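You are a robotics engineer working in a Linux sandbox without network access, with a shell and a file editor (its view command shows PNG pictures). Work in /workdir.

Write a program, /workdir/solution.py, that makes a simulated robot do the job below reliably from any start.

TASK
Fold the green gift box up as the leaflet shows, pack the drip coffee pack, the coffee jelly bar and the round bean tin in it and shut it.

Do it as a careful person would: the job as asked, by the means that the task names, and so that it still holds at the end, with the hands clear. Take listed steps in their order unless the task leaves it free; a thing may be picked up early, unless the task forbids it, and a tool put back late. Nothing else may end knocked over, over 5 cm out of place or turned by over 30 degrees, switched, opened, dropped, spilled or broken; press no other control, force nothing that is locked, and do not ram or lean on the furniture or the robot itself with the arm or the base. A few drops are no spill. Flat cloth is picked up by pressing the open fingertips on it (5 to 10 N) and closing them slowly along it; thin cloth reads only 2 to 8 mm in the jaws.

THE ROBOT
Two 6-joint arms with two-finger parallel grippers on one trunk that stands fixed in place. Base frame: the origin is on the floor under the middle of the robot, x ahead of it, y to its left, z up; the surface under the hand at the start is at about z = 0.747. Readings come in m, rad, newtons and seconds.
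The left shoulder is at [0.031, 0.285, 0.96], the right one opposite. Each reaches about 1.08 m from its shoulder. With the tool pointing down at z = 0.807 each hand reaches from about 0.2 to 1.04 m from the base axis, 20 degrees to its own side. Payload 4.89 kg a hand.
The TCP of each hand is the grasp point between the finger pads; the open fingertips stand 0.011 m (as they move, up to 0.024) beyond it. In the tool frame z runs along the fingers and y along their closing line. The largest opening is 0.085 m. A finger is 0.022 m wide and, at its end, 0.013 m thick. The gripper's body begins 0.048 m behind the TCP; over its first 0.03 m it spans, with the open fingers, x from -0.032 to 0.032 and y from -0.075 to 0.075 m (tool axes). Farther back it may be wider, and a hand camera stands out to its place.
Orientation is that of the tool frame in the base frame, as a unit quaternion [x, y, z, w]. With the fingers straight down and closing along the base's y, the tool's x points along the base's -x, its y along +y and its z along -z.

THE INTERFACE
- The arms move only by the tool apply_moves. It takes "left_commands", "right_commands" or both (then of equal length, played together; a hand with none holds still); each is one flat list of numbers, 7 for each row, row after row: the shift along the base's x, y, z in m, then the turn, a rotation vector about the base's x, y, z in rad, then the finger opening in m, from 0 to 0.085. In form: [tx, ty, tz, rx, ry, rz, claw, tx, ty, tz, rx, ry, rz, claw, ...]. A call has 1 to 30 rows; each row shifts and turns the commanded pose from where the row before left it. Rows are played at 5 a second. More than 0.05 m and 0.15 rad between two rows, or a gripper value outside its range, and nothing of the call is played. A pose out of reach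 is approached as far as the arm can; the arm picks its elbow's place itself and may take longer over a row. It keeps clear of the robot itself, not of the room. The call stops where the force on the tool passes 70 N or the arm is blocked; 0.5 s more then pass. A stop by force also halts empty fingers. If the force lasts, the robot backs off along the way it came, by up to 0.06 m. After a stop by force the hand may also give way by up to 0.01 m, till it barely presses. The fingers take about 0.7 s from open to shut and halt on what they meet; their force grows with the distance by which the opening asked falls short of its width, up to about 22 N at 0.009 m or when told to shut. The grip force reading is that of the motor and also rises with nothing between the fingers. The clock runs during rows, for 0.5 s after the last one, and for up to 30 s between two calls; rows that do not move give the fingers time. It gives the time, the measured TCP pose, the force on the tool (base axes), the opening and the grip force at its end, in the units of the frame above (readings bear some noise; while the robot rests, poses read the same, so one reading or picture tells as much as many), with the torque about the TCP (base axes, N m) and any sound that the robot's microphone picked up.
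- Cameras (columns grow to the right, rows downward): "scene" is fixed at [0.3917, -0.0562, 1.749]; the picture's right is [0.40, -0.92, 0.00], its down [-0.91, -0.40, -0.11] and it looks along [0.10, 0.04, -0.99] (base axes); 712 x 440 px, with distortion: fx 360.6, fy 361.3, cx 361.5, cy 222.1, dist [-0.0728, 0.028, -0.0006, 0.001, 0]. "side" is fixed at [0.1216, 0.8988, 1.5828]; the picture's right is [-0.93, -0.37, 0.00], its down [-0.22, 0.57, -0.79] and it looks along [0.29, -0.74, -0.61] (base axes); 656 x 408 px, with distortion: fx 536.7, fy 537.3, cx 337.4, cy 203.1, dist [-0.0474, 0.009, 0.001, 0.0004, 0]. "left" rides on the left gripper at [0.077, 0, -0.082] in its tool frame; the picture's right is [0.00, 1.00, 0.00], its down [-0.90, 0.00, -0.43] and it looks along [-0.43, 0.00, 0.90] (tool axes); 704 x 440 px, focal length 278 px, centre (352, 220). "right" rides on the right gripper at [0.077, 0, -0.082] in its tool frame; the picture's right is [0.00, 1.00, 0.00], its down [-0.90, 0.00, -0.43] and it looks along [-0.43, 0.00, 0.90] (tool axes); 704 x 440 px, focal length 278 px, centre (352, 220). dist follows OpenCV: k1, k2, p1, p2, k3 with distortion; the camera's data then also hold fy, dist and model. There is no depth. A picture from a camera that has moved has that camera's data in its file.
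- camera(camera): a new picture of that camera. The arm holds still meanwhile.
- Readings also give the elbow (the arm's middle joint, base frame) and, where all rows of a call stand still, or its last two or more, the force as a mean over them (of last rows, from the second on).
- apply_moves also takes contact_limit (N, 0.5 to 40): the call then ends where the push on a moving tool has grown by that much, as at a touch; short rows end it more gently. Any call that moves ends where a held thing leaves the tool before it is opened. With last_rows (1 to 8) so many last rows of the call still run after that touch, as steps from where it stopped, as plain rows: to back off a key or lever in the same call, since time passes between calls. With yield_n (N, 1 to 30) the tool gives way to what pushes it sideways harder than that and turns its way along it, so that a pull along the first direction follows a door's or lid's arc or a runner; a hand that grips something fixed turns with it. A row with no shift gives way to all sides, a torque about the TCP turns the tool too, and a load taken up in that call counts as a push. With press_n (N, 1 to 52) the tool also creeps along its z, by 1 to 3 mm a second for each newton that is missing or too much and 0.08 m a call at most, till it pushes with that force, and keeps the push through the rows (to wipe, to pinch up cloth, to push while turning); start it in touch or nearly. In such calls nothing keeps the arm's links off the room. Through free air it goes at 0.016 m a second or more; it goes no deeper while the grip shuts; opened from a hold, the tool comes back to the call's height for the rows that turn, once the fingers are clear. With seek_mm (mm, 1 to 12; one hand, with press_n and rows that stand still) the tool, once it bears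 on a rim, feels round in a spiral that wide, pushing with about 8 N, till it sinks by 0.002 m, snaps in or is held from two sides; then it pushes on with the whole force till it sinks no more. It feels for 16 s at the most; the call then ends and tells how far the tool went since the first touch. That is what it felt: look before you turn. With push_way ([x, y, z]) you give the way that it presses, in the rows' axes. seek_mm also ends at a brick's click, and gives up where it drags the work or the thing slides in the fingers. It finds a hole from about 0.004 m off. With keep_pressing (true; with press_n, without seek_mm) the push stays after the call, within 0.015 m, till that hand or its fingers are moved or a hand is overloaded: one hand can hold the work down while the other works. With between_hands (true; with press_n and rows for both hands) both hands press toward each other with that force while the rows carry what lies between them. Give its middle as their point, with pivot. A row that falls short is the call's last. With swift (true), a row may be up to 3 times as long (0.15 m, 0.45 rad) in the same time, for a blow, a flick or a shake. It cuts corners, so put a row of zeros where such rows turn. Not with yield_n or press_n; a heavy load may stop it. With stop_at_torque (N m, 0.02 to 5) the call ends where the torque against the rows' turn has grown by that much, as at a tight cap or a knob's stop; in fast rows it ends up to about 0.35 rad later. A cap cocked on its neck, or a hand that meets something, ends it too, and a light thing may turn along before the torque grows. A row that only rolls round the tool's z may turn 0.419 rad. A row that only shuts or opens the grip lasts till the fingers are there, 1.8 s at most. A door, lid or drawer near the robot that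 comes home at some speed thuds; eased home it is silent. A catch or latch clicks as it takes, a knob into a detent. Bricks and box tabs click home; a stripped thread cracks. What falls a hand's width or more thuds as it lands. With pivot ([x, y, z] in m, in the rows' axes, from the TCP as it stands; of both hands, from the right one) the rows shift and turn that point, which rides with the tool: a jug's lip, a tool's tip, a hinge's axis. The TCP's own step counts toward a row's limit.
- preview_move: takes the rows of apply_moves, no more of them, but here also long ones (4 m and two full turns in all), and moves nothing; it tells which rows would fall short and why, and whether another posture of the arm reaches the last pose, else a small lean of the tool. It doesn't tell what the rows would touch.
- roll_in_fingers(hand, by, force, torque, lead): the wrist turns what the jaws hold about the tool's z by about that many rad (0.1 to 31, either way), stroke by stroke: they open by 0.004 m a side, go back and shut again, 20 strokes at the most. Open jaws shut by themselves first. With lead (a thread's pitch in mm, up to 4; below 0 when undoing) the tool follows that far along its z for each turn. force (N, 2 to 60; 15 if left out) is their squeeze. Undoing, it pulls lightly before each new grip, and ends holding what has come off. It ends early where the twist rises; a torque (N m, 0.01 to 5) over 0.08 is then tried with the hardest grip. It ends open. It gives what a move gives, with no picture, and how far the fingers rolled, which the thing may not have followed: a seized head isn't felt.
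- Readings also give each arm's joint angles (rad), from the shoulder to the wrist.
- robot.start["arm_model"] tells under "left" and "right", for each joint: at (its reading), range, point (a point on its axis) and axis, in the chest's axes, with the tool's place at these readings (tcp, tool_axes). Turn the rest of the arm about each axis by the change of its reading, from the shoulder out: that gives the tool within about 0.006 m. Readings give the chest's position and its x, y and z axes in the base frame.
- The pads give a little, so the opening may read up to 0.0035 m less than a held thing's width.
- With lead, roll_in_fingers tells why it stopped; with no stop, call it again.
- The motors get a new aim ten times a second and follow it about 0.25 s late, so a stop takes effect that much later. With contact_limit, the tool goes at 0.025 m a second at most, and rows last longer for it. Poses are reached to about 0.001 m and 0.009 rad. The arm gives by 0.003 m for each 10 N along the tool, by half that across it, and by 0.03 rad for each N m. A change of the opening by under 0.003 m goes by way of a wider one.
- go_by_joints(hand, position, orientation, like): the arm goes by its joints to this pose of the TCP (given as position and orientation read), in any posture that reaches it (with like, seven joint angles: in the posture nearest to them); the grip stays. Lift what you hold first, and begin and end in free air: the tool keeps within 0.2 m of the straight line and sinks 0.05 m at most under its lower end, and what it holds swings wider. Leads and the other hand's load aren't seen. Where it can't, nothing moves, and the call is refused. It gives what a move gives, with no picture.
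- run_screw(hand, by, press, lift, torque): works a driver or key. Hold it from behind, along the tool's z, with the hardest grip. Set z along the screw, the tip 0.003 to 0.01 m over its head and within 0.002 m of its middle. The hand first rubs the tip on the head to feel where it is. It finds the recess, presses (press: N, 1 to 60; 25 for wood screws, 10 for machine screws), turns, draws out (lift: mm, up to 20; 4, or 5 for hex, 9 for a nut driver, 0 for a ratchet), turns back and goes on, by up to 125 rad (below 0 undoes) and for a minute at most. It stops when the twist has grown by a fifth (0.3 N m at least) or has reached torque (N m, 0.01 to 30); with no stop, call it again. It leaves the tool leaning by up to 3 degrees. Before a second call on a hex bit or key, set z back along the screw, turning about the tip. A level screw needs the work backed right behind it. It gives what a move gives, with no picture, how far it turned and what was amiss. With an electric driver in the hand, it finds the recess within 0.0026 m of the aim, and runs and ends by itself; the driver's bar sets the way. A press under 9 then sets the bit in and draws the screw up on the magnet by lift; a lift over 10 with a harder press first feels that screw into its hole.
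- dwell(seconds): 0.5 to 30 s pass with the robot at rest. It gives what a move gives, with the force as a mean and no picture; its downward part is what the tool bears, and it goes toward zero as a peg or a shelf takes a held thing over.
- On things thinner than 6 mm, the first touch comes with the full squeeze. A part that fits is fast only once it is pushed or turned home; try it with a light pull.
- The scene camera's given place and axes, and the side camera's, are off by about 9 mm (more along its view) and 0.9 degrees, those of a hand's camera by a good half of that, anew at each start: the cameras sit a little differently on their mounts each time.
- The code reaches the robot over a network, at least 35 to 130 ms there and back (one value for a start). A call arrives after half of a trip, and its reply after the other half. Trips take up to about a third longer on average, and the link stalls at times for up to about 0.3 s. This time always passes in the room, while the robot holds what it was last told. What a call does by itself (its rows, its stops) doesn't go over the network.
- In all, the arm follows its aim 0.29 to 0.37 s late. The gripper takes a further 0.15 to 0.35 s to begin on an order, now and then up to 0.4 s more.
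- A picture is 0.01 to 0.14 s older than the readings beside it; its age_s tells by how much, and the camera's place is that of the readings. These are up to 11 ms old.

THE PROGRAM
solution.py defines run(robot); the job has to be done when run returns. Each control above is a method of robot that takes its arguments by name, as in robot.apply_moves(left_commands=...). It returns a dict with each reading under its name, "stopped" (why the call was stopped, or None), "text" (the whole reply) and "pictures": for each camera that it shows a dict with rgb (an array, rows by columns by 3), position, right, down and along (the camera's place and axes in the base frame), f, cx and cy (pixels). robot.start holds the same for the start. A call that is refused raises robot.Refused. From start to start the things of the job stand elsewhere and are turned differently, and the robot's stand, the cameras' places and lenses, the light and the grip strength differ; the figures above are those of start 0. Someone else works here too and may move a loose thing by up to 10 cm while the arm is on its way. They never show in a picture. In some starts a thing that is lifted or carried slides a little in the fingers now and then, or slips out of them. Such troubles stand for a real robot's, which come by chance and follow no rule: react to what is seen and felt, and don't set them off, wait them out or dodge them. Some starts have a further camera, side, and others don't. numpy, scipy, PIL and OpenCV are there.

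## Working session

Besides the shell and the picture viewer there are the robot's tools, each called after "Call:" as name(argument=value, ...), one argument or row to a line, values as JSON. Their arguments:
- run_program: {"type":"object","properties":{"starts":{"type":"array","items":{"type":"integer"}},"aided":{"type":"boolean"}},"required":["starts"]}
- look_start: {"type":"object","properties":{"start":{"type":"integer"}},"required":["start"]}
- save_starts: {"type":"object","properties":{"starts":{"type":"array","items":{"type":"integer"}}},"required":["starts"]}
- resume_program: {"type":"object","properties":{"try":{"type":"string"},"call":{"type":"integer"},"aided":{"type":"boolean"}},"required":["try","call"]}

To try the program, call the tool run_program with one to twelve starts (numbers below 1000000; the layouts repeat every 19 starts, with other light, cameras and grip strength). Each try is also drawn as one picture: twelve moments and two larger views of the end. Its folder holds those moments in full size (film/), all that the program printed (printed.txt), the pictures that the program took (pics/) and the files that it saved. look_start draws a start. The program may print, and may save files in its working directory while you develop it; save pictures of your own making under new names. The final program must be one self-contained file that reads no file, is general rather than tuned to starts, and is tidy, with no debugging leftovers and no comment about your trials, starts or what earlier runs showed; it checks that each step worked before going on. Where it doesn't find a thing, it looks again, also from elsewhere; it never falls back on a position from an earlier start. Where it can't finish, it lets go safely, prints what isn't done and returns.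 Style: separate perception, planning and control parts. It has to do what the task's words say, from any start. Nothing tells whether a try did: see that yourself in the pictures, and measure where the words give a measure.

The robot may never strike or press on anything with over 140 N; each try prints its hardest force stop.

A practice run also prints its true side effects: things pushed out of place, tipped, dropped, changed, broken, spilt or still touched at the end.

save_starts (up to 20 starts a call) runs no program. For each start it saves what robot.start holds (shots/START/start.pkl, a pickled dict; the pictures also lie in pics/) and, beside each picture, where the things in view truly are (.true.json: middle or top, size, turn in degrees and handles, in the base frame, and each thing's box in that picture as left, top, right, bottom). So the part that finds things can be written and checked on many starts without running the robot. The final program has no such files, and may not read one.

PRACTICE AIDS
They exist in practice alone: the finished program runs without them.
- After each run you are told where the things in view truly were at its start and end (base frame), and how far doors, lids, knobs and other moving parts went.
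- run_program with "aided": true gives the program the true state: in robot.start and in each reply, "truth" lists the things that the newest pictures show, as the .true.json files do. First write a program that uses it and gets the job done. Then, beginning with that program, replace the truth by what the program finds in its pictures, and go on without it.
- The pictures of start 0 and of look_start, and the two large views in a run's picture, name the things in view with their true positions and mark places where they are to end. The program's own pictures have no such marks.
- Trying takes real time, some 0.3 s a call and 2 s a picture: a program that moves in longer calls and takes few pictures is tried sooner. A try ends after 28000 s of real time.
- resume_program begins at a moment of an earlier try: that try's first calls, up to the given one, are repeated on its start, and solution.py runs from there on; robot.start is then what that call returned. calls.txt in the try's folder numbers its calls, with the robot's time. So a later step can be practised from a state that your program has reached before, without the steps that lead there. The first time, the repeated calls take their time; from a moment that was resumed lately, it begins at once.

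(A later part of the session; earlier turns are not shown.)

```bash
cd /workdir; cat src/30_plan.py
```

```text
# ======================================================================================
# Planning: where things go, and the poses of the hands for each fold
# ======================================================================================

WIDE = 0.085
ARM_ROOT = vec(0.06, 0.42, 0.96)        # the left arm's first axis at shoulder height
ARM_REACH, WRIST = 0.90, 0.266          # from there to the wrist, and from the wrist to the fingertips
FINGERS = np.array([(x, side * y, -z) for x in (-0.011, 0.011) for side in (-1, 1)
                    for y, z in ((0.0065, 0), (0.013, 0.008), (0.013, 0.04))])
UPRIGHT = 89.0                          # the back wall while the lid is worked
AJAR = 34.0                             # the lid while the tuck flap is folded: the wings are just inside the walls
FOLDED = 65.0                           # a flap that is folded further than this cannot be outside its wall


def leaning(hand, out=0.0, back=0.0, roll=0.0):
    """Fingers down, with the hand leaning to its own side and to -u. A roll of 90 has the camera outside."""
    return turn(V, -back) * turn(U, -SIDE[hand] * out) * turn(Z, -SIDE[hand] * roll) * DOWN


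def standoff(rot, normal):
    """How far the shut fingertips stay from a panel's middle plane when they touch it on the side `normal`."""
    return float((rot.apply(FINGERS) @ -normal).max()) + HALF_CARD


def within_reach(hand, pose):
    """The pose, leaning toward the shoulder about its fingertips as far as the arm's length asks."""
    root = ARM_ROOT * vec(1, SIDE[hand], 1)
    for lean in range(0, 31, 2):
        trial = pose.turned(turn(np.cross(Z, root - pose.tip), lean), pose.tip)
        if np.linalg.norm(trial.tip - trial.rot.apply(Z) * WRIST - root) < ARM_REACH:
            break
    return trial


def lookout(place, hand, aside=0.24, ahead=0.0, height=0.27, heading=0.0):
    """A hand clear of the work, with its camera on it."""
    frame = Placed(place.x, place.y)
    return within_reach(hand, frame.hand((ahead, SIDE[hand] * aside, height), turn(Z, heading) * DOWN, WIDE))


# ---- Room on the table

class Layout:
    """The free table top, and where the box and the goods should go on it."""

    def __init__(self, table, blank):
        self.table = table
        band = table[:, np.abs(GRID_Y[0] - blank.y) < 0.25].mean(axis=1)
        self.near = float(GRID_X[np.argmax(band > 0.5), 0])
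        self.backdrop = (cv2.dilate(table.astype(np.uint8), disc(0.02)) > 0) | (GRID_X < self.near + 0.05)
        self.blocked = cv2.dilate((~table & (GRID_X > self.near + 0.06)).astype(np.uint8), disc(0.03)) > 0

    def room_for(self, box, wishes):
        """The box, shifted to lie on the free table and near the wished-for places (place, weight)."""
        half = int(0.3 / CELL)
        shape = stencil(box, half)
        trouble = np.pad(self.blocked + 0.1 * (GRID_X < self.near - 0.03), half).astype(np.float32)
        cost = cv2.matchTemplate(trouble, shape, cv2.TM_CCORR) * CELL ** 2 * 10
        for place, weight in wishes:
            cost += weight * ((GRID_X - place.x) ** 2 + (GRID_Y - place.y) ** 2)
        cell = np.unravel_index(np.argmin(cost), cost.shape)
        return replace(box, x=float(GRID_X[cell]), y=float(GRID_Y[cell]))

    def folding_place(self, box):
        """Square to the robot, near the table's edge, where both hands reach round the open blank."""
        wish = Placed(float(np.clip(0.56, self.near + 0.07, self.near + 0.11)), 0.07)
        return self.room_for(replace(box, yaw=0.0), [(wish, 1.0)])

    def packing_place(self, box):
        """Between the hands, and far enough from the robot's body for them to lean toward it."""
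        return replace(box, x=max(box.x, 0.6), y=float(np.clip(box.y, 0.03, 0.11)), yaw=0.0)

    def route(self, box, goal):
        """The places through which the blank slides and turns to a goal."""
        span, stops = wrap(goal.yaw - box.yaw), [box]
        count = int(abs(span) / 12) + 1
        for step in range(count):
            stop = replace(box, yaw=box.yaw + span * step / count)
            stops.append(self.room_for(stop, [(goal, 1.0), (stops[-1], 0.5 if step else 2.0)]))
        return stops + [replace(goal, yaw=box.yaw + span)]

    def keep_clear(self, blank):
        """The cells that the blank and the fingers will pass over."""
        goal = self.folding_place(blank)
        zone = np.any([footprint(stop, 0.03) for stop in self.route(blank, goal)], axis=0)
        return zone | ((np.abs(GRID_X - goal.x) < 0.11) & (np.abs(GRID_Y - goal.y) < 0.285))

    def parking_place(self, good, others, zone):
        """The nearest free place for a good outside the zone, with its length along x."""
        taken = np.any([cv2.dilate(zone.astype(np.uint8), disc(0.06)) > 0,
                        cv2.dilate(self.blocked.astype(np.uint8), disc(0.05)) > 0,
                        *[footprint(other, 0.075) for other in others]], axis=0)
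        free = ~taken & (GRID_X > max(self.near + 0.07, 0.38)) & (np.hypot(GRID_X, GRID_Y) < 0.97)
        cost = np.where(free, np.hypot(GRID_X - good.x, GRID_Y - good.y), np.inf)
        cell = np.unravel_index(np.argmin(cost), cost.shape)
        return replace(good, x=float(GRID_X[cell]), y=float(GRID_Y[cell]), yaw=0.0) if free.any() else None


# ---- The front and the back wall

LIFT_V = 0.035                          # beside the notch in the front wall's edge


def floor_hold(box, hand, v):
    """A fingertip on the floor, in line with the other hand's push on the front wall and leaning away from it."""
    away = unit(box.way(0.6, 0, 0) + SIDE[hand] * V)
    rot = turn(np.cross(Z, away), 32) * DOWN
    return Pose(box.point(0.032, v, HALF_CARD + standoff(rot, Z)), rot)


def edge_finger(box, v, u, z, back=0.0):
    """The shut fingers in front of the front wall, with their leading edge at (u, z)."""
    rot = turn(V, -back) * DOWN
    return box.hand(vec(u, v, z) + rot.apply(0.011 * U), rot)


def edge_ramp(box, v, top):
    """Pushes against the flat wall's edge and rises with it. The finger gains on the edge's arc all the way, so
    the blank slides a little under the holding hand and the push that carries the edge up never slackens."""
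    length = FRONT_U - FLOOR_U
    gains = {-0.004: 0.0045, 0.004: 0.007, 0.012: 0.008, 0.02: 0.009, 0.031: 0.0105, 0.042: 0.011}
    return [edge_finger(box, v, gain - FLOOR_U - np.sqrt(length ** 2 - z ** 2), z)
            for z, gain in gains.items() if z <= top]


def wall_push(box, v):
    """From under the lifted edge until the front wall is past upright."""
    arc = ((0.075, 4, 0), (0.064, 4, 0), (0.057, 12, 3), (0.057, 25, 7), (0.057, 38, 11), (0.055, 52, 15),
           (0.048, 68, 15), (0.045, 85, 15), (0.045, 100, 15))
    return [edge_finger(box, v, -FLOOR_U - radius * cos(angle), radius * sin(angle), back)
            for radius, angle, back in arc]


def front_grip(box, hand, wall, floor=0.0, width=0.0, height=0.03, out=30, roll=-90):
    """The fingers astride the front wall, which is folded by `wall` on a floor tipped up by `floor`."""
    radius = 2 * FLOOR_U + 0.002 * min(1, floor / 30)
    crease = vec(FLOOR_U - radius * cos(floor), SIDE[hand] * 0.035, radius * sin(floor) + HALF_CARD)
    tilt = floor + wall - 90
    return box.hand(crease + turn(V, tilt).apply(Z) * height, leaning(hand, out, -tilt, roll), width)


def carried(pose, start, stop):
    """The pose of a hand that holds a thing, once the thing has gone from one place to another."""
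    return pose.turned(turn(Z, stop.yaw - start.yaw), start.centre).shifted(stop.centre - start.centre)


def lid_hold(box, hand):
    rot = leaning(hand, 45, -12, -90)
    return box.hand((0.215, SIDE[hand] * 0.055, 0.0095), rot)


def floor_flip(box, hand):
    """Carries the floor over the back crease. The hand stays nearly upright, the front wall giving way."""
    return [front_grip(box, hand, 90 - floor + np.clip(floor - 100, 0, 20), floor)
            for floor in (0, 10, 20, 30, 45, 60, 75, 90, 105, 120, 130, 136)]


# ---- The ears and the side walls

def ear_sweep(box, hand, wall):
    """A finger that sweeps one wall's ear from flat to well past its fold. The back ear is met with the hand
    rolled, to stay clear of the lid's wing."""
    s, end = SIDE[hand], 1 if wall == "back" else -1
    if wall == "front":
        stages = [(angle, 15, 0, 0, 0.024) for angle in (-25, 0, 22, 45, 67, 90, 112, 135)]
    else:
        stages = [(-15, 43, 0, 90, 0.04), (0, 40, 0, 90, 0.034), (22, 40, 5, 75, 0.026), (45, 38, 12, 50, 0.022),
                  (67, 32, 20, 25, 0.022), (90, 25, 25, 5, 0.022), (112, 18, 25, 0, 0.022), (135, 15, 25, 0, 0.022)]
    fold = box.value(wall)
    upward, inward = vec(end * cos(fold), 0, sin(fold)), vec(-end * sin(fold), 0, cos(fold))
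    poses = []
    for angle, out, back, roll, height in stages:
        rot = leaning(hand, out, back, roll)
        along, behind = s * V * cos(angle) + inward * sin(angle), s * V * sin(angle) - inward * cos(angle)
        point = vec(end * FLOOR_U, s * EAR_V, HALF_CARD) + upward * height + along * 0.036
        poses.append(box.hand(point + behind * standoff(rot, behind), rot))
    return poses


def strip_finger(box, hand, radius, angle, out=45):
    """A finger under a side strip, on an arc about its crease."""
    rot = leaning(hand, out, 0, -90)
    touch = vec(0, SIDE[hand] * (FLOOR_V + radius * cos(angle)), radius * sin(angle))
    return box.hand(touch - rot.apply(0.011 * U), rot)


def ear_press(box, hand, u, z):
    """The open fingers over the top edges of the two ears of one side."""
    return box.hand((u, SIDE[hand] * 0.093, z), leaning(hand, 12, 0, 90), 0.068)


def roll_finger(box, hand, v, z, width=0.042):
    """The open hand that rolls a side strip over the ears, by the place of its inner finger."""
    return box.hand((-0.006, SIDE[hand] * v, z), leaning(hand, 0, 8), width, finger=-SIDE[hand] * V)


def rim_press(box, hand, z):
    return box.hand((0, SIDE[hand] * 0.088, z), leaning(hand, 15, 12))


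# ---- The goods

# Each good's v where it is set down, which leaves the hand room between the walls, and where it is to end.
SLOTS = {DRIP: (0.011, 0.051), JELLY: (-0.022, -0.059), TIN: (-0.009, -0.009)}
END_U = 0.004                           # they end nearer the back wall, since the tuck flap comes down the front one
LOW, HIGH = 0.05, 0.11                  # how high a good is carried over the table, and over the box
BETWEEN = 0.014                         # the tin is let go at this level, with the fingers just over its neighbours


def good_grip(good, hand, height=0.0, heading=0.0, width=0.0):
    """The fingers across a good, `height` over the grasp; of the headings that fit, the one nearest `heading`."""
    kind = good.kind
    yaw = heading if kind.is_round else heading + wrap(good.yaw - heading, 180)
    depth = 0.01 if kind.is_round else 0.015
    pose = Placed(good.x, good.y, yaw).hand((0, 0, kind.height - depth + height), DOWN, kind.width)
    return within_reach(hand, pose).opened(width)


def in_box(box, kind, v):
    return Good(*box.point(0, v, 0)[:2], box.yaw, kind)


def way_to_box(grip, hand, box, kind):
    """From the pose `grip`, carries a good low round the open lid to the side of the box, and lifts it there."""
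    s, aside = SIDE[hand], 0.22
    beside = in_box(box.moved(-0.02, 0), kind, s * aside)
    return [grip.shifted(box.way(0, s * max(0, aside - s * box.local(grip.tip)[1]), 0)),
            *[good_grip(beside, hand, height) for height in (LOW, HIGH)]]


def has_room(good, box, radius=0.08):
    """Whether the open hand can come down on a good without meeting what stands up of the box."""
    return not (around(good, radius) & footprint(box, 0, taller_than=0.02)).any()


def away_from(good, box):
    """The box, slid sideways until the hand has room to spare round the good."""
    step = -0.01 * np.sign(box.local(good.centre)[1] or 1)
    while not has_room(good, box, 0.095):
        box = box.moved(0, step)
    return box


def is_in_box(good, box):
    u, v, _ = box.local(good.centre)
    return abs(u) < FLOOR_U and abs(v) < FLOOR_V


def is_in_place(good, box):
    """Whether a good in the box is low, square and far enough toward its end to leave room for the tin."""
    end = SLOTS[good.kind][1]
    short = np.sign(end) * (end - box.local(good.centre)[1])
    return good.kind == TIN or (not good.kind.is_tall and short < 0.004 and abs(wrap(good.yaw - box.yaw, 180)) < 6)


def over_box(box, v):
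    """The hand's camera right over the front wall, where it sees all of the floor."""
    return box.hand((0.02, v, 0.165), DOWN)


def good_push(box, good):
    """The flat back of a fingertip against a good's side, where a push to its place begins and ends, and a short
    step back from the good. The finger keeps a little in front of the good's middle, or toward the end that lags.
    Its way slants toward the back wall, as far as friction can carry the good along."""
    kind, (u, v, _) = good.kind, box.local(good.centre)
    end, way = SLOTS[kind][1], np.sign(SLOTS[kind][1])
    askew = np.clip(way * wrap(good.yaw - box.yaw, 180), -30, 30)
    u, drift = u - 0.005 - np.clip(askew / 1000, -0.007, 0.007), max(0, min(END_U - u, 0.3 * way * (end - v)))
    square, turned = (way * ((kind.width / 2 + 0.024 * abs(sin(angle))) / cos(angle) + 0.0113) for angle in (0, askew))
    first, last = (box.hand((*spot, kind.height - 0.007), DOWN)
                   for spot in ((u - drift / 2, v - turned), (u + drift / 2, end - square)))
    return first, last, box.way(0, -way * 0.004, 0)


def toppling(box, good):
    """A fingertip's place on top of a tall good, and the shift that tips it toward where there is room."""
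    u, v, _ = box.local(good.centre)
    way = np.sign(SLOTS[good.kind][1])
    if way * v + good.kind.width / 2 + good.kind.height > FLOOR_V - 0.008:
        way = -way
    return box.hand((u, v, good.kind.height + 2 * HALF_CARD), DOWN), box.way(0, way * 0.03, 0)


# ---- The lid

def lid_angle(box):
    """How many degrees past upright the lid is."""
    return box.value("back") + box.value("lid") - 90


def with_lid(box, shut, **folds):
    """The box with its lid `shut` degrees past upright."""
    return box.changed({"back": UPRIGHT, "lid": shut + 90 - UPRIGHT, **folds})


def wing_fork(box, hand, wing, width, away=0.0, aside=0.0):
    """The fingers astride a wing from the lid's far end; `away` draws the hand back and `aside` outward."""
    s = SIDE[hand]
    rot, shift = box.changed({f"{hand} wing": wing}).frames()[f"{hand} wing"]
    fingers = facing(vec(-cos(5), -s * sin(5), 0), s * V)
    middle = rot @ vec(0.199 + away, s * 0.1155, 0) + shift
    return box.hand(middle + s * aside * V, Rotation.from_matrix(rot) * fingers, width)


def way_to_wing(box, hand, wing):
    """From beside the box to just beyond a wing's far end, with the fingers open."""
    return [box.hand((0, SIDE[hand] * 0.22, 0.25), DOWN, 0.04),
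            *[wing_fork(box, hand, wing, 0.04, 0.05, aside) for aside in (0.06, 0)]]


def lid_clamp(box, hand, away):
    """From the side, one finger on the lid and one under its folded wing; `away` draws the hand back."""
    s = SIDE[hand]
    rot, shift = box.frames()["lid"]
    fingers = Rotation.from_matrix(rot) * facing(vec(-1, -s, 0), vec(-1, s, 0))
    middle = rot @ vec(LID_U + 0.061, s * 0.065, WING_DEPTH / 2 - HALF_CARD) + shift
    return box.hand(middle - fingers.apply(away * Z), fingers, WING_DEPTH).opened(WIDE)


def tuck_finger(box, hand, tuck, radius=0.04, back=20, gap=0.0):
    """The front finger of the open hand on the outside of the tuck flap."""
    rot = leaning(hand, 10, back, 90)
    flap, shift = box.changed({"tuck": tuck}).frames()["tuck"]
    outside, closing = -flap[:, 2], rot.apply(V)
    corner = min(0, -np.sign(closing @ U) * 0.0065 * closing @ outside) - 0.011 * abs(rot.apply(U) @ outside)
    point = flap @ vec(TUCK_U + radius, SIDE[hand] * 0.01, 0) + shift + outside * (HALF_CARD + gap - corner)
    return box.hand(point, rot, 0.05, finger=-U)


def lid_corner(box, hand, tuck):
    """One fingertip on the lid and one on the tuck flap: the opening sets the flap's angle."""
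    frames = box.changed({"tuck": tuck}).frames()
    on_tuck, on_lid = (frames[name][0] @ vec(TUCK_U + u, 0, -HALF_CARD) + frames[name][1]
                       for name, u in (("tuck", 0.036), ("lid", -0.036)))
    fingers = np.cross(V, on_lid - on_tuck)
    return box.hand((on_tuck + on_lid) / 2, facing(fingers, SIDE[hand] * V), float(np.linalg.norm(on_lid - on_tuck)))


def lid_press(box, hand, back):
    """The open hand with its rear fingertip on the lid, and the other one in front of the tuck flap."""
    rot, shift = box.frames()["lid"]
    return box.hand(rot @ vec(TUCK_U - 0.036, 0, -HALF_CARD) + shift, leaning(hand, 0, back, 90), 0.0445, finger=U)


def lid_edge(box):
    """The shut fingertips just behind the front edge of a level lid."""
    rot, shift = with_lid(box, 90).frames()["lid"]
    return box.hand(rot @ vec(TUCK_U - 0.015, 0, -HALF_CARD) + shift, DOWN)


def lid_closing(box, hand):
    """The hand's way from the lid's present angle until it is shut."""
    stops = [(lid_corner, *stop) for stop in ((40, 107), (46, 116), (52, 121), (58, 119), (64, 113), (68, 106))]
    stops += [(lid_press, *stop) for stop in ((72, 18), (78, 5), (84, -3), (89, -3))]
    return [pose(with_lid(box, shut), hand, angle) for pose, shut, angle in stops if shut > min(lid_angle(box) - 6, 80)]
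```

```bash
cd /workdir; cat src/00_head.py src/10_model.py src/40_control.py src/60_run.py; sed -n 293,322p src/50_job.py
```

```text
"""Fold the green gift box as its leaflet shows, pack the three coffee goods in it and shut it.

The file has six parts: geometry, models of the things, perception, planning, control and the job.
Lengths are in m and angles in degrees. The box's own frame lies on the table under the middle of
its floor: u points to the lid, v to the left and z up.
"""
import re
from contextlib import suppress
from dataclasses import dataclass, field, replace
from functools import partial

import cv2
import numpy as np
from scipy.spatial.transform import Rotation

# ======================================================================================
# Geometry
# ======================================================================================

TABLE = 0.747
TIP = 0.024                     # the shut fingertips stand this far beyond the TCP
U, V, Z = np.eye(3)
HANDS = ("left", "right")
SIDE = {"left": 1, "right": -1}
OTHER = {"left": "right", "right": "left"}


def vec(*parts):
    return np.array(parts, float)


def unit(way):
    return np.asarray(way, float) / np.linalg.norm(way)


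def sin(angle):
    return np.sin(np.radians(angle))


def cos(angle):
    return np.cos(np.radians(angle))


def wrap(angle, period=360):
    return (angle + period / 2) % period - period / 2


def turn(axis, angle):
    return Rotation.from_rotvec(unit(axis) * np.radians(angle))


def facing(fingers, camera):
    """The tool's orientation with its fingers along one way and its camera toward another."""
    z = unit(fingers)
    x = unit(camera - z * np.dot(camera, z))
    return Rotation.from_matrix(np.column_stack([x, np.cross(z, x), z]))


DOWN = facing(-Z, -U)


def finger_length(width):
    """How far the fingertips stand beyond the TCP at this opening."""
    return float(np.interp(width, [0.02, 0.04, 0.06, 0.085], [TIP, 0.0225, 0.019, 0.011]))


@dataclass(frozen=True)
class Pose:
    """A hand: the place of its fingertips if they were shut, its orientation and its opening."""
    tip: np.ndarray
    rot: Rotation
    width: float = 0.0

    @property
    def tcp(self):
        return self.tip - self.rot.apply(TIP * Z)

    @property
    def heading(self):
        """The turn about the vertical, counted from the pose DOWN."""
        *_, z, w = (self.rot * DOWN.inv()).as_quat()
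        return wrap(2 * np.degrees(np.arctan2(z, w)))

    def shifted(self, shift):
        return replace(self, tip=self.tip + shift)

    def opened(self, width):
        return replace(self, width=width)

    def turned(self, rotation, centre):
        return Pose(centre + rotation.apply(self.tip - centre), rotation * self.rot, self.width)

    def toward(self, goal, share):
        swing = Rotation.from_rotvec((goal.rot * self.rot.inv()).as_rotvec() * share)
        return Pose(self.tip + (goal.tip - self.tip) * share, swing * self.rot, goal.width)


# ======================================================================================
# Models of the things
# ======================================================================================

HALF_CARD = 0.00075
FLOOR_U, FLOOR_V = 0.056, 0.0905        # the floor's creases
EAR_V = 0.0885                          # the ears' creases
FRONT_U = 0.1195                        # the front wall's free edge
LID_U, TUCK_U = 0.12, 0.23              # the creases of the lid and the tuck flap
WING_V, WING_DEPTH = 0.0825, 0.056      # the wings' creases, and how far a folded wing reaches from the lid's back
EAR_TOP = 0.064                         # the height of the ears once the walls stand


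def mirrored(outline, along_u=1, along_v=1):
    return [(u * along_u, v * along_v) for u, v in outline]


def both_sides(outline):
    return outline + mirrored(outline, 1, -1)[::-1]


def strip(start, end, half_start, half_end):
    return [(-half_start, start), (half_start, start), (half_end, end), (-half_end, end)]


def cut_pattern():
    """The blank. Panel name -> (parent, a point on its crease, the crease's axis, its outline)."""
    ear = [(0.058, EAR_V), (0.058, 0.135), (0.061, 0.139), (0.1018, 0.139), (0.1165, 0.114), (0.1172, EAR_V)]
    wing = [(0.1225, WING_V), (0.125, 0.096), (0.134, 0.110), (0.1475, 0.1228), (0.169, 0.137), (0.204, 0.137),
            (0.2248, WING_V)]
    front = [(-FLOOR_U, EAR_V), (-FRONT_U, EAR_V), (-FRONT_U, 0.012), (-0.1095, 0.007)]
    tuck = [(TUCK_U, 0.0775), (0.267, 0.0775), (0.2778, 0.0742), (0.2847, 0.0665), (0.287, 0.056)]
    panels = {
        "floor": (None, 0 * U, U, both_sides([(-FLOOR_U, FLOOR_V), (FLOOR_U, FLOOR_V)])),
        "front": ("floor", -FLOOR_U * U, V, both_sides(front)),
        "back": ("floor", FLOOR_U * U, -V, both_sides([(FLOOR_U, EAR_V), (LID_U, EAR_V)])),
        "lid": ("back", LID_U * U, -V, both_sides([(LID_U, WING_V), (TUCK_U, WING_V)])),
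        "tuck": ("lid", TUCK_U * U, -V, both_sides(tuck)),
    }
    for side, s in SIDE.items():
        for name, parent, crease, outline in (
                ("front ear", "front", EAR_V, mirrored(ear, -1)),
                ("back ear", "back", EAR_V, ear),
                ("wing", "lid", WING_V, wing),
                ("outer", "floor", FLOOR_V, strip(FLOOR_V, 0.1545, 0.056, 0.056)),
                ("bridge", f"{side} outer", 0.1545, strip(0.1545, 0.1595, 0.053, 0.053)),
                ("inner", f"{side} bridge", 0.1595, strip(0.1595, 0.2212, 0.053, 0.0505))):
            panels[f"{side} {name}"] = (parent, s * crease * V, s * U, mirrored(outline, 1, s))
    return {name: (*joint, np.array([(u, v, 0) for u, v in outline])) for name, (*joint, outline) in panels.items()}


PANELS = cut_pattern()
PLACE = ("x", "y", "yaw")


def turn_matrix(axis, angle):
    return cv2.Rodrigues(axis * np.radians(angle))[0]


@dataclass(frozen=True)
class Placed:
    """A frame that lies on the table."""
    x: float = 0.0
    y: float = 0.0
    yaw: float = 0.0

    @property
    def centre(self):
        return vec(self.x, self.y, TABLE)

    def way(self, *parts):
        return turn_matrix(Z, self.yaw) @ vec(*parts)

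    def point(self, *parts):
        return self.centre + self.way(*parts)

    def local(self, points):
        return (points - self.centre) @ turn_matrix(Z, self.yaw)

    def hand(self, point, rot, width=0.0, finger=None):
        """The pose that has the fingertips at a point of this frame: the middle between them, or
        the inner edge of the one that lies on the side `finger`."""
        tip = np.asarray(point, float)
        if finger is not None:
            closing = rot.apply(V)
            tip = tip - closing * np.sign(closing @ finger) * width / 2
        tip = tip + rot.apply(Z) * (TIP - finger_length(width))
        return Pose(self.point(*tip), turn(Z, self.yaw) * rot, width)

    def moved(self, u, v, swing=0.0):
        x, y, _ = self.point(u, v, 0)
        return replace(self, x=x, y=y, yaw=self.yaw + swing)


@dataclass(frozen=True)
class Box(Placed):
    """The box with the angle of each fold; a fold that is not named lies flat."""
    folds: dict = field(default_factory=dict)

    def value(self, name):
        return getattr(self, name) if name in PLACE else self.folds.get(name, 0.0)

    def changed(self, values):
        place = {name: value for name, value in values.items() if name in PLACE}
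        folds = {name: value for name, value in values.items() if name not in PLACE}
        return replace(self, **place, folds={**self.folds, **folds})

    def frames(self):
        """Panel name -> the rotation and shift that take it from the flat blank to its place."""
        frames = {None: (np.eye(3), HALF_CARD * Z)}
        for name, (parent, crease, axis, _) in PANELS.items():
            rot, shift = frames[parent]
            fold = turn_matrix(axis, self.value(name))
            frames[name] = (rot @ fold, rot @ (crease - fold @ crease) + shift)
        return frames

    def faces(self, eye=None):
        """The panels' outlines in the base frame; with `eye`, those of the sides seen from there."""
        frames, yaw, faces = self.frames(), turn_matrix(Z, self.yaw), []
        for name, (*_, outline) in PANELS.items():
            rot, shift = yaw @ frames[name][0], yaw @ frames[name][1] + self.centre
            corners = outline @ rot.T + shift
            if eye is not None:
                corners = corners + rot[:, 2] * HALF_CARD * np.sign(rot[:, 2] @ (eye - corners[0]))
            faces.append(corners)
        return faces


@dataclass(frozen=True)
class Kind:
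    """One of the goods: its size as it lies, and the colours that it is known by."""
    name: str
    length: float = field(compare=False)
    width: float = field(compare=False)
    height: float = field(compare=False)
    mark: str = field(compare=False)
    body: str = field(compare=False)
    underside: str = field(compare=False)

    @property
    def is_round(self):
        return self.length == self.width

    @property
    def is_tall(self):
        return self.height > 2 * self.width

    def tumbled(self):
        """The other ways in which it may lie after a fall: face down, and on its side."""
        face_down = replace(self, mark=self.underside)
        return [face_down, replace(face_down, width=self.height, height=self.width)]


DRIP = Kind("drip coffee pack", 0.085, 0.052, 0.022, "blue", "pale", "pale")
JELLY = Kind("coffee jelly bar", 0.090, 0.032, 0.020, "red", "red", "red")
TIN = Kind("round bean tin", 0.055, 0.055, 0.022, "gold", "dark", "gold")
GOODS = (DRIP, JELLY, TIN)


@dataclass(frozen=True)
class Good(Placed):
    """One of the goods, with its length along its own u."""
    kind: Kind = None

    def faces(self, eye=None):
        if self.kind.is_round:
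            outline = [(cos(angle), sin(angle), 0) for angle in range(0, 360, 30)]
        else:
            outline = [(1, 1, 0), (-1, 1, 0), (-1, -1, 0), (1, -1, 0)]
        foot = (np.array(outline) * vec(self.kind.length, self.kind.width, 0) / 2) @ turn_matrix(Z, self.yaw).T
        foot = foot + self.centre
        top = foot + self.kind.height * Z
        return [top] + [np.array([foot[i - 1], foot[i], top[i], top[i - 1]]) for i in range(len(foot))]


# ======================================================================================
# Control
# ======================================================================================

ROW_TIME, MOST_ROWS = 0.2, 30


class Mishap(Exception):
    """A move, a grip or a look did not go as planned; the step may be tried again."""


class Arms:
    """Moves the hands through poses, and keeps track of what they were last told and what they felt."""

    def __init__(self, robot):
        self.robot, self.reading, self.clicks = robot, robot.start, 0
        self.aim = {hand: self.measured(hand).opened(min(WIDE, self.width(hand))) for hand in HANDS}

    def measured(self, hand):
        rot = Rotation.from_quat(self.reading[f"{hand}_orientation"])
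        return Pose(np.array(self.reading[f"{hand}_position"]) + rot.apply(TIP * Z), rot, self.width(hand))

    def width(self, hand):
        return max(0.0, float(self.reading[f"{hand}_width"]))

    def call(self, control, **arguments):
        try:
            self.reading = getattr(self.robot, control)(**arguments)
        except self.robot.Refused as refusal:
            raise Mishap(f"{control} was refused: {refusal}") from refusal
        self.clicks += sum(line.count("click") for line in self.reading["text"].splitlines() if "heard" in line)

    def rows(self, paths, speed, spin):
        """The paths cut into rows of poses, in step with each other and led by the present aims."""
        rows = [{hand: self.aim[hand] for hand in paths}]
        for goals in zip(*paths.values()):
            starts, goals = rows[-1], dict(zip(paths, goals))
            time = max(max(np.linalg.norm(goals[hand].tip - starts[hand].tip) / speed,
                           np.degrees((goals[hand].rot * starts[hand].rot.inv()).magnitude()) / spin) for hand in paths)
            count = max(1, int(np.ceil(time / ROW_TIME - 1e-6)))
            rows += [{hand: starts[hand].toward(goals[hand], (i + 1) / count) for hand in paths} for i in range(count)]
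        return rows

    def play(self, rows, options):
        commands = {f"{hand}_commands": [float(number) for last, row in zip(rows, rows[1:]) for number in (
            *(row[hand].tcp - last[hand].tcp), *(row[hand].rot * last[hand].rot.inv()).as_rotvec(), row[hand].width)]
            for hand in rows[0]}
        self.call("apply_moves", **commands, **options)
        stopped, fell_short = self.reading["stopped"], "out of reach" in self.reading["text"]
        for hand, pose in rows[-1].items():
            on_course = not (stopped or fell_short or "press_n" in options)
            self.aim[hand] = pose if on_course else self.measured(hand).opened(pose.width)
        if fell_short and any(np.linalg.norm(pose.tcp - self.aim[hand].tcp) > 0.004 for hand, pose in rows[-1].items()):
            raise Mishap("a pose was out of reach")
        return stopped

    def move(self, paths, speed=0.22, spin=40, rest=0, carrying=False, **options):
        """Moves the hands, each to a pose or through a list of poses. Returns whether a touch ended the move."""
        paths = {hand: path if isinstance(path, list) else [path] for hand, path in paths.items()}
        rows = self.rows({hand: path + path[-1:] * rest for hand, path in paths.items()}, speed, spin)
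        while len(rows) > 1:
            stopped = self.play(rows[:MOST_ROWS + 1], options)
            if not stopped:
                rows = rows[MOST_ROWS:]
            elif "as much as was asked" in stopped:
                return True
            elif "left the tool" in stopped and not carrying:
                # Card that slides out from between the fingers ends the call too: go on with the rest.
                played = int(re.search(r"row (\d+)", stopped).group(1))
                rest_of_rows = rows[min(played + 1, len(rows) - 1):]
                rows = self.rows({hand: [row[hand] for row in rest_of_rows] for hand in paths}, speed, spin)
            else:
                raise Mishap(stopped.split(";")[0])
        return False

    def go(self, hand, path, **how):
        return self.move({hand: path}, **how)

    def shift(self, hand, shift, **how):
        return self.go(hand, self.aim[hand].shifted(shift), **how)

    def grip(self, hand, width, **how):
        self.go(hand, self.aim[hand].opened(width), rest=3, **how)

    def wait(self, seconds):
        self.call("dwell", seconds=seconds)

    def press(self, hand, force, keep=False, rest=6):
        """Presses straight down from where the hand is."""
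        self.go(hand, self.aim[hand], rest=rest, press_n=force, push_way=[0, 0, -1], keep_pressing=keep)

    def at_level(self, hand, height):
        """The hand's present aim, taken straight up or down to a height in the base frame."""
        return self.aim[hand].shifted((height - self.aim[hand].tip[2]) * Z)

    def hold_down(self, hand, pose, force):
        """Sets a fingertip down from just above a pose and keeps it pressing."""
        self.go(hand, pose.shifted(0.012 * Z))
        self.go(hand, pose.shifted(0.002 * Z), speed=0.05)
        self.press(hand, force, keep=True)

    def lift_off(self, hand, shift=0.03 * Z):
        """Ends a press. The push lingers in the robot's own aim, so that is set anew in free air."""
        self.shift(hand, shift)
        pose = self.measured(hand).opened(self.aim[hand].width)
        self.call("go_by_joints", hand=hand, position=pose.tcp.tolist(), orientation=pose.rot.as_quat().tolist(),
                  like=list(self.reading[f"{hand}_joint angles"]))
        self.aim[hand] = pose


def run(robot):
    job = Job(robot)
    steps = job.steps()
    for done, (what, action, folds) in enumerate(steps):
        try:
            job.attempt(action, folds)
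        except Mishap as mishap:
            with suppress(Mishap):
                job.withdraw()
            print(f"Could not {what}: {mishap}.")
            print("Not done: " + "; ".join(what for what, _, _ in steps[done:]) + ".")
            return
    print("The box is folded, packed and shut.")
        roll = min((-90, 90), key=lambda roll: abs(wrap(self.box.yaw - SIDE[hand] * roll) + span / 2))
        self.arms.go(OTHER[hand], lookout(goal, OTHER[hand], 0.33))
        self.hold_front(hand, 90, out=0, roll=roll)
        self.slide(self.layout.route(self.box, goal))
        self.expect({"front": 55})
        self.look("front")
        check(distance(self.box, goal) < 0.03 and abs(self.box.yaw) < 5, "the blank did not arrive")

    def slide(self, route):
        """Takes the box by its pinched front wall through these places, and lets go."""
        grip = self.arms.aim[self.holder]
        self.arms.go(self.holder, [carried(grip, self.box, stop) for stop in route], speed=0.08, spin=25)
        self.box = replace(self.box, x=route[-1].x, y=route[-1].y, yaw=wrap(route[-1].yaw))
        self.let_front_go()
        self.park()

    def fold_walls(self):
        """Sets both creases by folding them far past upright and waiting, since the card springs back. The back
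        crease is folded by carrying the floor over it while the lid is held flat."""
        arms, hand, other = self.arms, "right", "left"
        self.hold_front(hand, 90)
        if self.box.value("back") < 50:
            arms.go(other, lid_hold(self.box, other).shifted(0.13 * Z))
            arms.hold_down(other, lid_hold(self.box, other), 15)
            flip = floor_flip(self.box, hand)
            arms.go(hand, flip, speed=0.15)
            arms.wait(9)
            arms.go(hand, flip[:6:-1], speed=0.15)
            arms.lift_off(other)
            arms.shift(other, vec(0, 0.15, 0.12))
```

```bash
cd /workdir; cat dev/tail.py; cat dev/e7.py; ls runs | tail -30
```

```text
# ---------------------------------------------------------------- development tail
import builtins as _b, sys as _sys, pickle as _pk, os as _os, traceback as _tb, time as _time, json as _json
_log=open('log.txt','a')
def print(*a): _b.print('!!',*a,file=_log,flush=True)
def _w(*a): _b.print(*a,file=_log,flush=True)
_T={}; _N=[CFG.get('call',0)]; _last=['']
def _short(n):
    n=n.replace('green gift box','').strip()
    return {'':'floor','front wall':'front','back wall':'back','tuck flap':'tuck'}.get(n,n.replace('lid wing','wing').replace('outer wall','outer').replace('wall top','bridge').replace('inner wall','inner'))
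def _ab(n): return ''.join(w[0] for w in n.split()) if ' ' in n else 'lid' if n=='lid' else n[:2]
def _note(r):
    for t in r.get('truth') or []: _T[_short(t['name'])]=t
def _truebox():
    if 'floor' not in _T: return None
    f=_T['floor']; yaw=f['yaw']+90
    for a,b in(('left outer','right outer'),):
        if a in _T and b in _T:
            d=np.array(_T[a]['pivot'])-_T[b]['pivot']; y=np.degrees(np.arctan2(-d[0],d[1]))
            if abs(wrap(y-yaw))<0.7: yaw=y
    return Box(f['centre'][0],f['centre'][1],wrap(yaw),{n:t['now'] for n,t in _T.items() if n in PANELS and 'now' in t})
def _where():
    f=_sys._getframe(2); out=[]
    while f:
        if isinstance(f.f_locals.get('self'),Job) and f.f_code.co_name not in('attempt','<lambda>'): out.append(f'{f.f_code.co_name}:{f.f_lineno}')
        f=f.f_back
    return '<'.join(out[:2])
_prev={}
class _Spy:
    def __init__(s,robot): s.r=robot; s.start=robot.start; s.Refused=robot.Refused; _note(robot.start)
    def __getattr__(s,name):
        def f(**k):
            _N[0]+=1; r=getattr(s.r,name)(**k); _note(r)
            if name=='camera':
                p=r['pictures'][k['camera']]; p['_n']=_N[0]; return r
            hs=[h for h in HANDS if h+'_commands' in k or k.get('hand')==h]
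            line=f"  {_N[0]} {r['t']:.0f}s {_where()} "+' '.join(f"{h[0].upper()}{np.round(r[h+'_force']).astype(int).tolist()}w{r[h+'_width']*1e3:.1f}".replace(' ','') for h in hs)
            b=_truebox()
            if b is not None:
                now={'x':round(b.x*1e3),'y':round(b.y*1e3),'yaw':round(b.yaw),'tilt':_T['floor'].get('tilt',0),**{_ab(n):round(a) for n,a in b.folds.items()}}
                for kd in GOODS:
                    if kd.name in _T: t=_T[kd.name]; now[kd.name.split()[-2][:3]]=(*[round(x*1e3) for x in t['centre'][:2]],round(t['centre'][2]*1e3-747),round(t['yaw']),t.get('tilt',0))
                ch={n:a for n,a in now.items() if n not in _prev or np.abs(np.subtract(a,_prev[n])).max()>=2}; _prev.update(ch)
                line+=' '+' '.join(f'{n}={a}'.replace(' ','') for n,a in ch.items())
            _w(line)
            for l in r['text'].split('\n'):
                if l.split(':')[0].split('_')[0] not in('t','left','right','chest position','chest axes','stops so far') and 'joints allow' not in l and 'as much as was asked' not in l and l!=_last[0]:
                    _w('   >>',l[:260])
                    if 'hardest' in l: _last[0]=l
            return r
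        return f
_fit=fit_box
def fit_box(views,box,unsure,far=False):
    t0=_time.time(); out=_fit(views,box,unsure,far); b=out[0]; t=_truebox()
    line=f"LOOK {_N[0]} {_where()} {'FAR ' if far else ''}ag{out[1]:.2f} d{out[2]*1e3:.1f} "
    if t is not None:
        e=t.local(b.centre)*1e3; line+=f"e({e[0]:.1f},{e[1]:.1f},{wrap(b.yaw-t.yaw):.1f}) "+' '.join(f"{_ab(n)}={b.value(n):.0f}/{a:.0f}" for n,a in t.folds.items() if n in unsure or abs(b.value(n)-a)>6)
    else: line+=f"({b.x*1e3:.0f},{b.y*1e3:.0f},{b.yaw:.1f}) "+' '.join(f"{_ab(n)}={b.value(n):.0f}" for n in unsure)
    _w(line)
    with open('looks.jsonl','a') as f: f.write(_json.dumps(dict(call=_N[0],where=_where(),pics=[(v._n,v.name,v.mount.tolist()) for v in views],prior=vars(box),unsure=unsure,far=far,got=vars(b),true=t and vars(t)),default=float)+'\n')
    return out
_vi=View.__init__
def _vinit(s,name,picture,mount): _vi(s,name,picture,mount); s._n=picture.get('_n',0)
View.__init__=_vinit
_fg=find_good
def find_good(views,kind,region,*a):
    g=_fg(views,kind,region,*a); t=_T.get(kind.name)
    line=f"GOOD {_N[0]} {kind.name.split()[-2]} "
    if g is None: line+='none'
    else: line+=f"({g.x*1e3:.0f},{g.y*1e3:.0f},{g.yaw:.0f}){' SIDE' if g.kind.height>g.kind.width else ''} q{fit_good(views,g)[1]:.2f}"+(f" e({(g.x-t['centre'][0])*1e3:.1f},{(g.y-t['centre'][1])*1e3:.1f},{0 if kind.is_round else wrap(g.yaw-t['yaw'],180):.0f})" if t else '')
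    _w(line); return g
_cal=Eyes.calibrate
def _calibrate(s,views):
    b=_cal(s,views); t=_truebox()
    _w('CAL',b and (round(b.x,4),round(b.y,4),round(b.yaw,2)),b and t and (np.round(t.local(b.centre)*1e3,1)[:2].tolist(),round(wrap(b.yaw-t.yaw),2)),[(v._n,v.name[0]) for v in views]); return b
Eyes.calibrate=_calibrate
if CFG.get('split'):
    _mv=Arms.move
    def _move(s,paths,**k):
        global MOST_ROWS
        low=min(p.tip[2] for h,path in paths.items() for p in (path if isinstance(path,list) else [path])+[s.aim[h]])
        MOST_ROWS=CFG['split'] if low<TABLE+0.2 and not({'press_n','contact_limit'}&set(k)) else 30
        return _mv(s,paths,**k)
    Arms.move=_move
def run(robot):
    job=Job(_Spy(robot)); first=0; t0=_time.time()
    if 'state' in CFG:
        st=_pk.load(open(CFG['state'],'rb')); first=st['step']; job.eyes.mounts=st['mounts']; job.holder=st['holder']; _T.update(st['truth'])
        job.box=Box(**st['box']); job.layout=Layout(st['table'],Placed(0,st['y0'])); job.arms.aim={h:Pose(t,Rotation.from_quat(q),w) for h,(t,q,w) in st['aim'].items()}; y0=st['y0']
    if 'exp' in CFG:
        try: exec(open('/workdir/dev/'+CFG['exp']+'.py').read(),{**globals(),'job':job,'arms':job.arms})
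        except Exception: _w('!! CRASH',_tb.format_exc())
        return
    steps=job.steps()
    for i,(what,action,folds) in list(enumerate(steps))[first:CFG.get('stop',99)]:
        _w(f'== {i} {what} call {_N[0]} real {_time.time()-t0:.0f}s')
        if i:
            if i==1: y0=job.box.y
            _pk.dump(dict(step=i,call=_N[0],mounts=job.eyes.mounts,holder=job.holder,truth=_T,box=vars(job.box),table=job.layout.table,y0=y0,aim={h:(p.tip,p.rot.as_quat(),p.width) for h,p in job.arms.aim.items()}),open(f'state{i}.pkl','wb'))
        try: job.attempt(action,folds,CFG.get('tries',4))
        except Mishap as m:
            _w('!! FAILED',what,m); _b.print('FAILED',what)
            with suppress(Mishap): job.withdraw()
            return
        except Exception: _w('!! CRASH',_tb.format_exc()); _b.print('CRASH',what); return
    _w(f'== end call {_N[0]} real {_time.time()-t0:.0f}s'); _b.print('END')
if 'drop' in CFG:
    # drop={'coffee':v,'jelly':v,'bean':v} or a seed: lets go of each good once, when it passes |v| on the last leg
    _pl=Arms.play; _dropped=set(); _run0=run
    def _play(s,rows,options):
        f=_sys._getframe(2); job=f.f_back.f_locals.get('self') if f.f_code.co_name=='go' else None
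        if isinstance(job,Job) and job.carrier and f.f_back.f_code.co_name=='carry' and job.box.value('left inner')>70:
            h=job.carrier; k=job.load.kind; n=k.name.split()[-2]; vs=[job.box.local(r[h].tip)[1]*SIDE[h] for r in rows]
            D=CFG['drop']
            at=D.get(n) if isinstance(D,dict) else np.random.default_rng(int(abs(job.load.x)*1e5)+D).uniform(0.04,0.17)
            if at is not None and n not in _dropped and vs[0]>0.19 and vs[-1]<0.05:
                _dropped.add(n); i=next(i for i,v in enumerate(vs) if v<at); _w('DROP',n,round(at,3),'row',i,round(vs[i],3))
                sh=job.box.way(0,SIDE[h]*(at-vs[i]),0)
                rows=[{h:(r[h].shifted(sh) if 0<j<len(rows)-1 else r[h]).opened(k.width+0.012 if j>=i else 0.0)} if j else r for j,r in enumerate(rows)]
                rows=[rows[0],{h:rows[0][h].toward(rows[1][h],0.5).opened(0.0)}]+rows[1:-1]+[{h:rows[-2][h].toward(rows[-1][h],0.5)},rows[-1]]
                _pl(s,rows,options); s.grip(h,0.0); job.eyes.views('scene',OTHER[h]); return None
        return _pl(s,rows,options)
    Arms.play=_play
_chk=check
def check(c,t):
    if 'lid from' in t: _w('ABOVE',round(_sys._getframe(1).f_locals['above']*1e3,1),{_ab(n):a for n,a in (_truebox().folds if _truebox() else {}).items() if n in LID_PARTS})
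    _chk(c,t)
K=JELLY
job.place_box(); job.park(); h=job.bring(job.find(K)[0])
def true(job=job,K=K):
    b=_truebox(); t=_T[K.name]; return b,Good(*t['centre'][:2],b.yaw+wrap(t['yaw']-b.yaw,180),K)
arms.go(h,over_box(job.box,0)); job.eyes.views('left','scene')
def reset(u,yaw,v,arms=arms,h=h,true=true):
    b,g=true()
    arms.go(h,[good_grip(g,h,0.08,0,0.04),good_grip(g,h,0.025,0,0.04)]); arms.go(h,good_grip(g,h,0.004,0,0.04),speed=0.1); arms.grip(h,0.0)
    s=in_box(b,JELLY,v).moved(u,0,yaw)
    arms.go(h,[good_grip(g,h,0.01),good_grip(s,h,0.01),good_grip(s,h,0.0035)],speed=0.1); arms.grip(h,0.037); arms.go(h,good_grip(s,h,0.04,0,0.037),speed=0.1)
rng=np.random.default_rng(1); SLOTS[K]=(0.014,-0.020)
for u0,y0 in CFG['trials']:
    reset(u0/1e3,y0,0.014); b,g=true(); job.box=b; l0=b.local(g.centre); err=rng.normal(1.9,1.3)
    job.push(g.moved(err/1e3,0),h); b2,g2=true(); l=b2.local(g2.centre)
    _w('TRIAL',f'err {err:.1f} u {l0[0]*1e3:.0f}->{l[0]*1e3:.0f} v {l[1]*1e3:.0f} yaw {g.yaw-b.yaw:.0f}->{g2.yaw-b2.yaw:.0f} box {distance(b,b2)*1e3:.0f}')
# wedge
SLOTS[K]=(-0.022,-0.059); reset(-0.004,0,-0.022); b,g=true()
a=b.hand((0.022,0.005,0.013),DOWN); arms.go(h,[a.shifted(0.05*Z+b.way(0,0.004,0)),a.shifted(b.way(0,0.004,0))],speed=0.08); arms.go(h,a.shifted(b.way(0,-0.012,0)),speed=0.04); arms.shift(h,0.05*Z)
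a=b.hand((0.010,0.004,0.013),DOWN); arms.go(h,[a.shifted(0.05*Z),a],speed=0.08); arms.go(h,a.shifted(b.way(0,-0.034,0)),speed=0.04); arms.shift(h,b.way(0,0.004,0)); arms.shift(h,0.1*Z)
for i in range(3):
    b,g=true(); job.box=b; l0=b.local(g.centre); job.push(g.moved(0.0015,0),h); b2,g2=true(); l=b2.local(g2.centre)
    _w('TRIAL wedge',f'u {l0[0]*1e3:.0f}->{l[0]*1e3:.0f} v {l0[1]*1e3:.0f}->{l[1]*1e3:.0f} yaw {g.yaw-b.yaw:.0f}->{g2.yaw-b2.yaw:.0f} box {distance(b,b2)*1e3:.0f} front {b2.local(g2.faces()[0])[:,0].min()*1e3:.1f}')
# held drag
b,g=true(); job.box=b; job.park()
hold=b.hand((0,0.088,0.068),leaning('left',35,12))
arms.go('left',hold.shifted(0.1*Z)); arms.hold_down('left',hold,12)
for N in (3,8):
    b,g=true(); l0=b.local(g.centre); top=b.hand((l0[0],max(l0[1],-0.05),0.0215),DOWN)
    arms.go('right',[top.shifted(0.12*Z),top.shifted(0.012*Z)]); arms.go('right',top.shifted(0.002*Z),speed=0.05); arms.press('right',N)
    arms.shift('right',b.way(0.012,0,0),speed=0.02,rest=3,press_n=N,push_way=[0,0,-1]); arms.lift_off('right',0.11*Z)
    b2,g2=true(); _w('TRIAL drag',N,f'u {l0[0]*1e3:.0f}->{b2.local(g2.centre)[0]*1e3:.0f} box {distance(b,b2)*1e3:.0f}')
arms.lift_off('left')
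072_start233
072_start235
072_start236
072_start238
072_start240
072_start244
072_start247
072_start265
072_start280
073_start265
074_start265
075_start160
076_start265
077_start265
078_start304
078_start305
078_start306
078_start307
078_start308
078_start309
078_start310
078_start311
078_start312
078_start313
078_start314
078_start315
079_start307
080_start160
081_start307
082_start160
```

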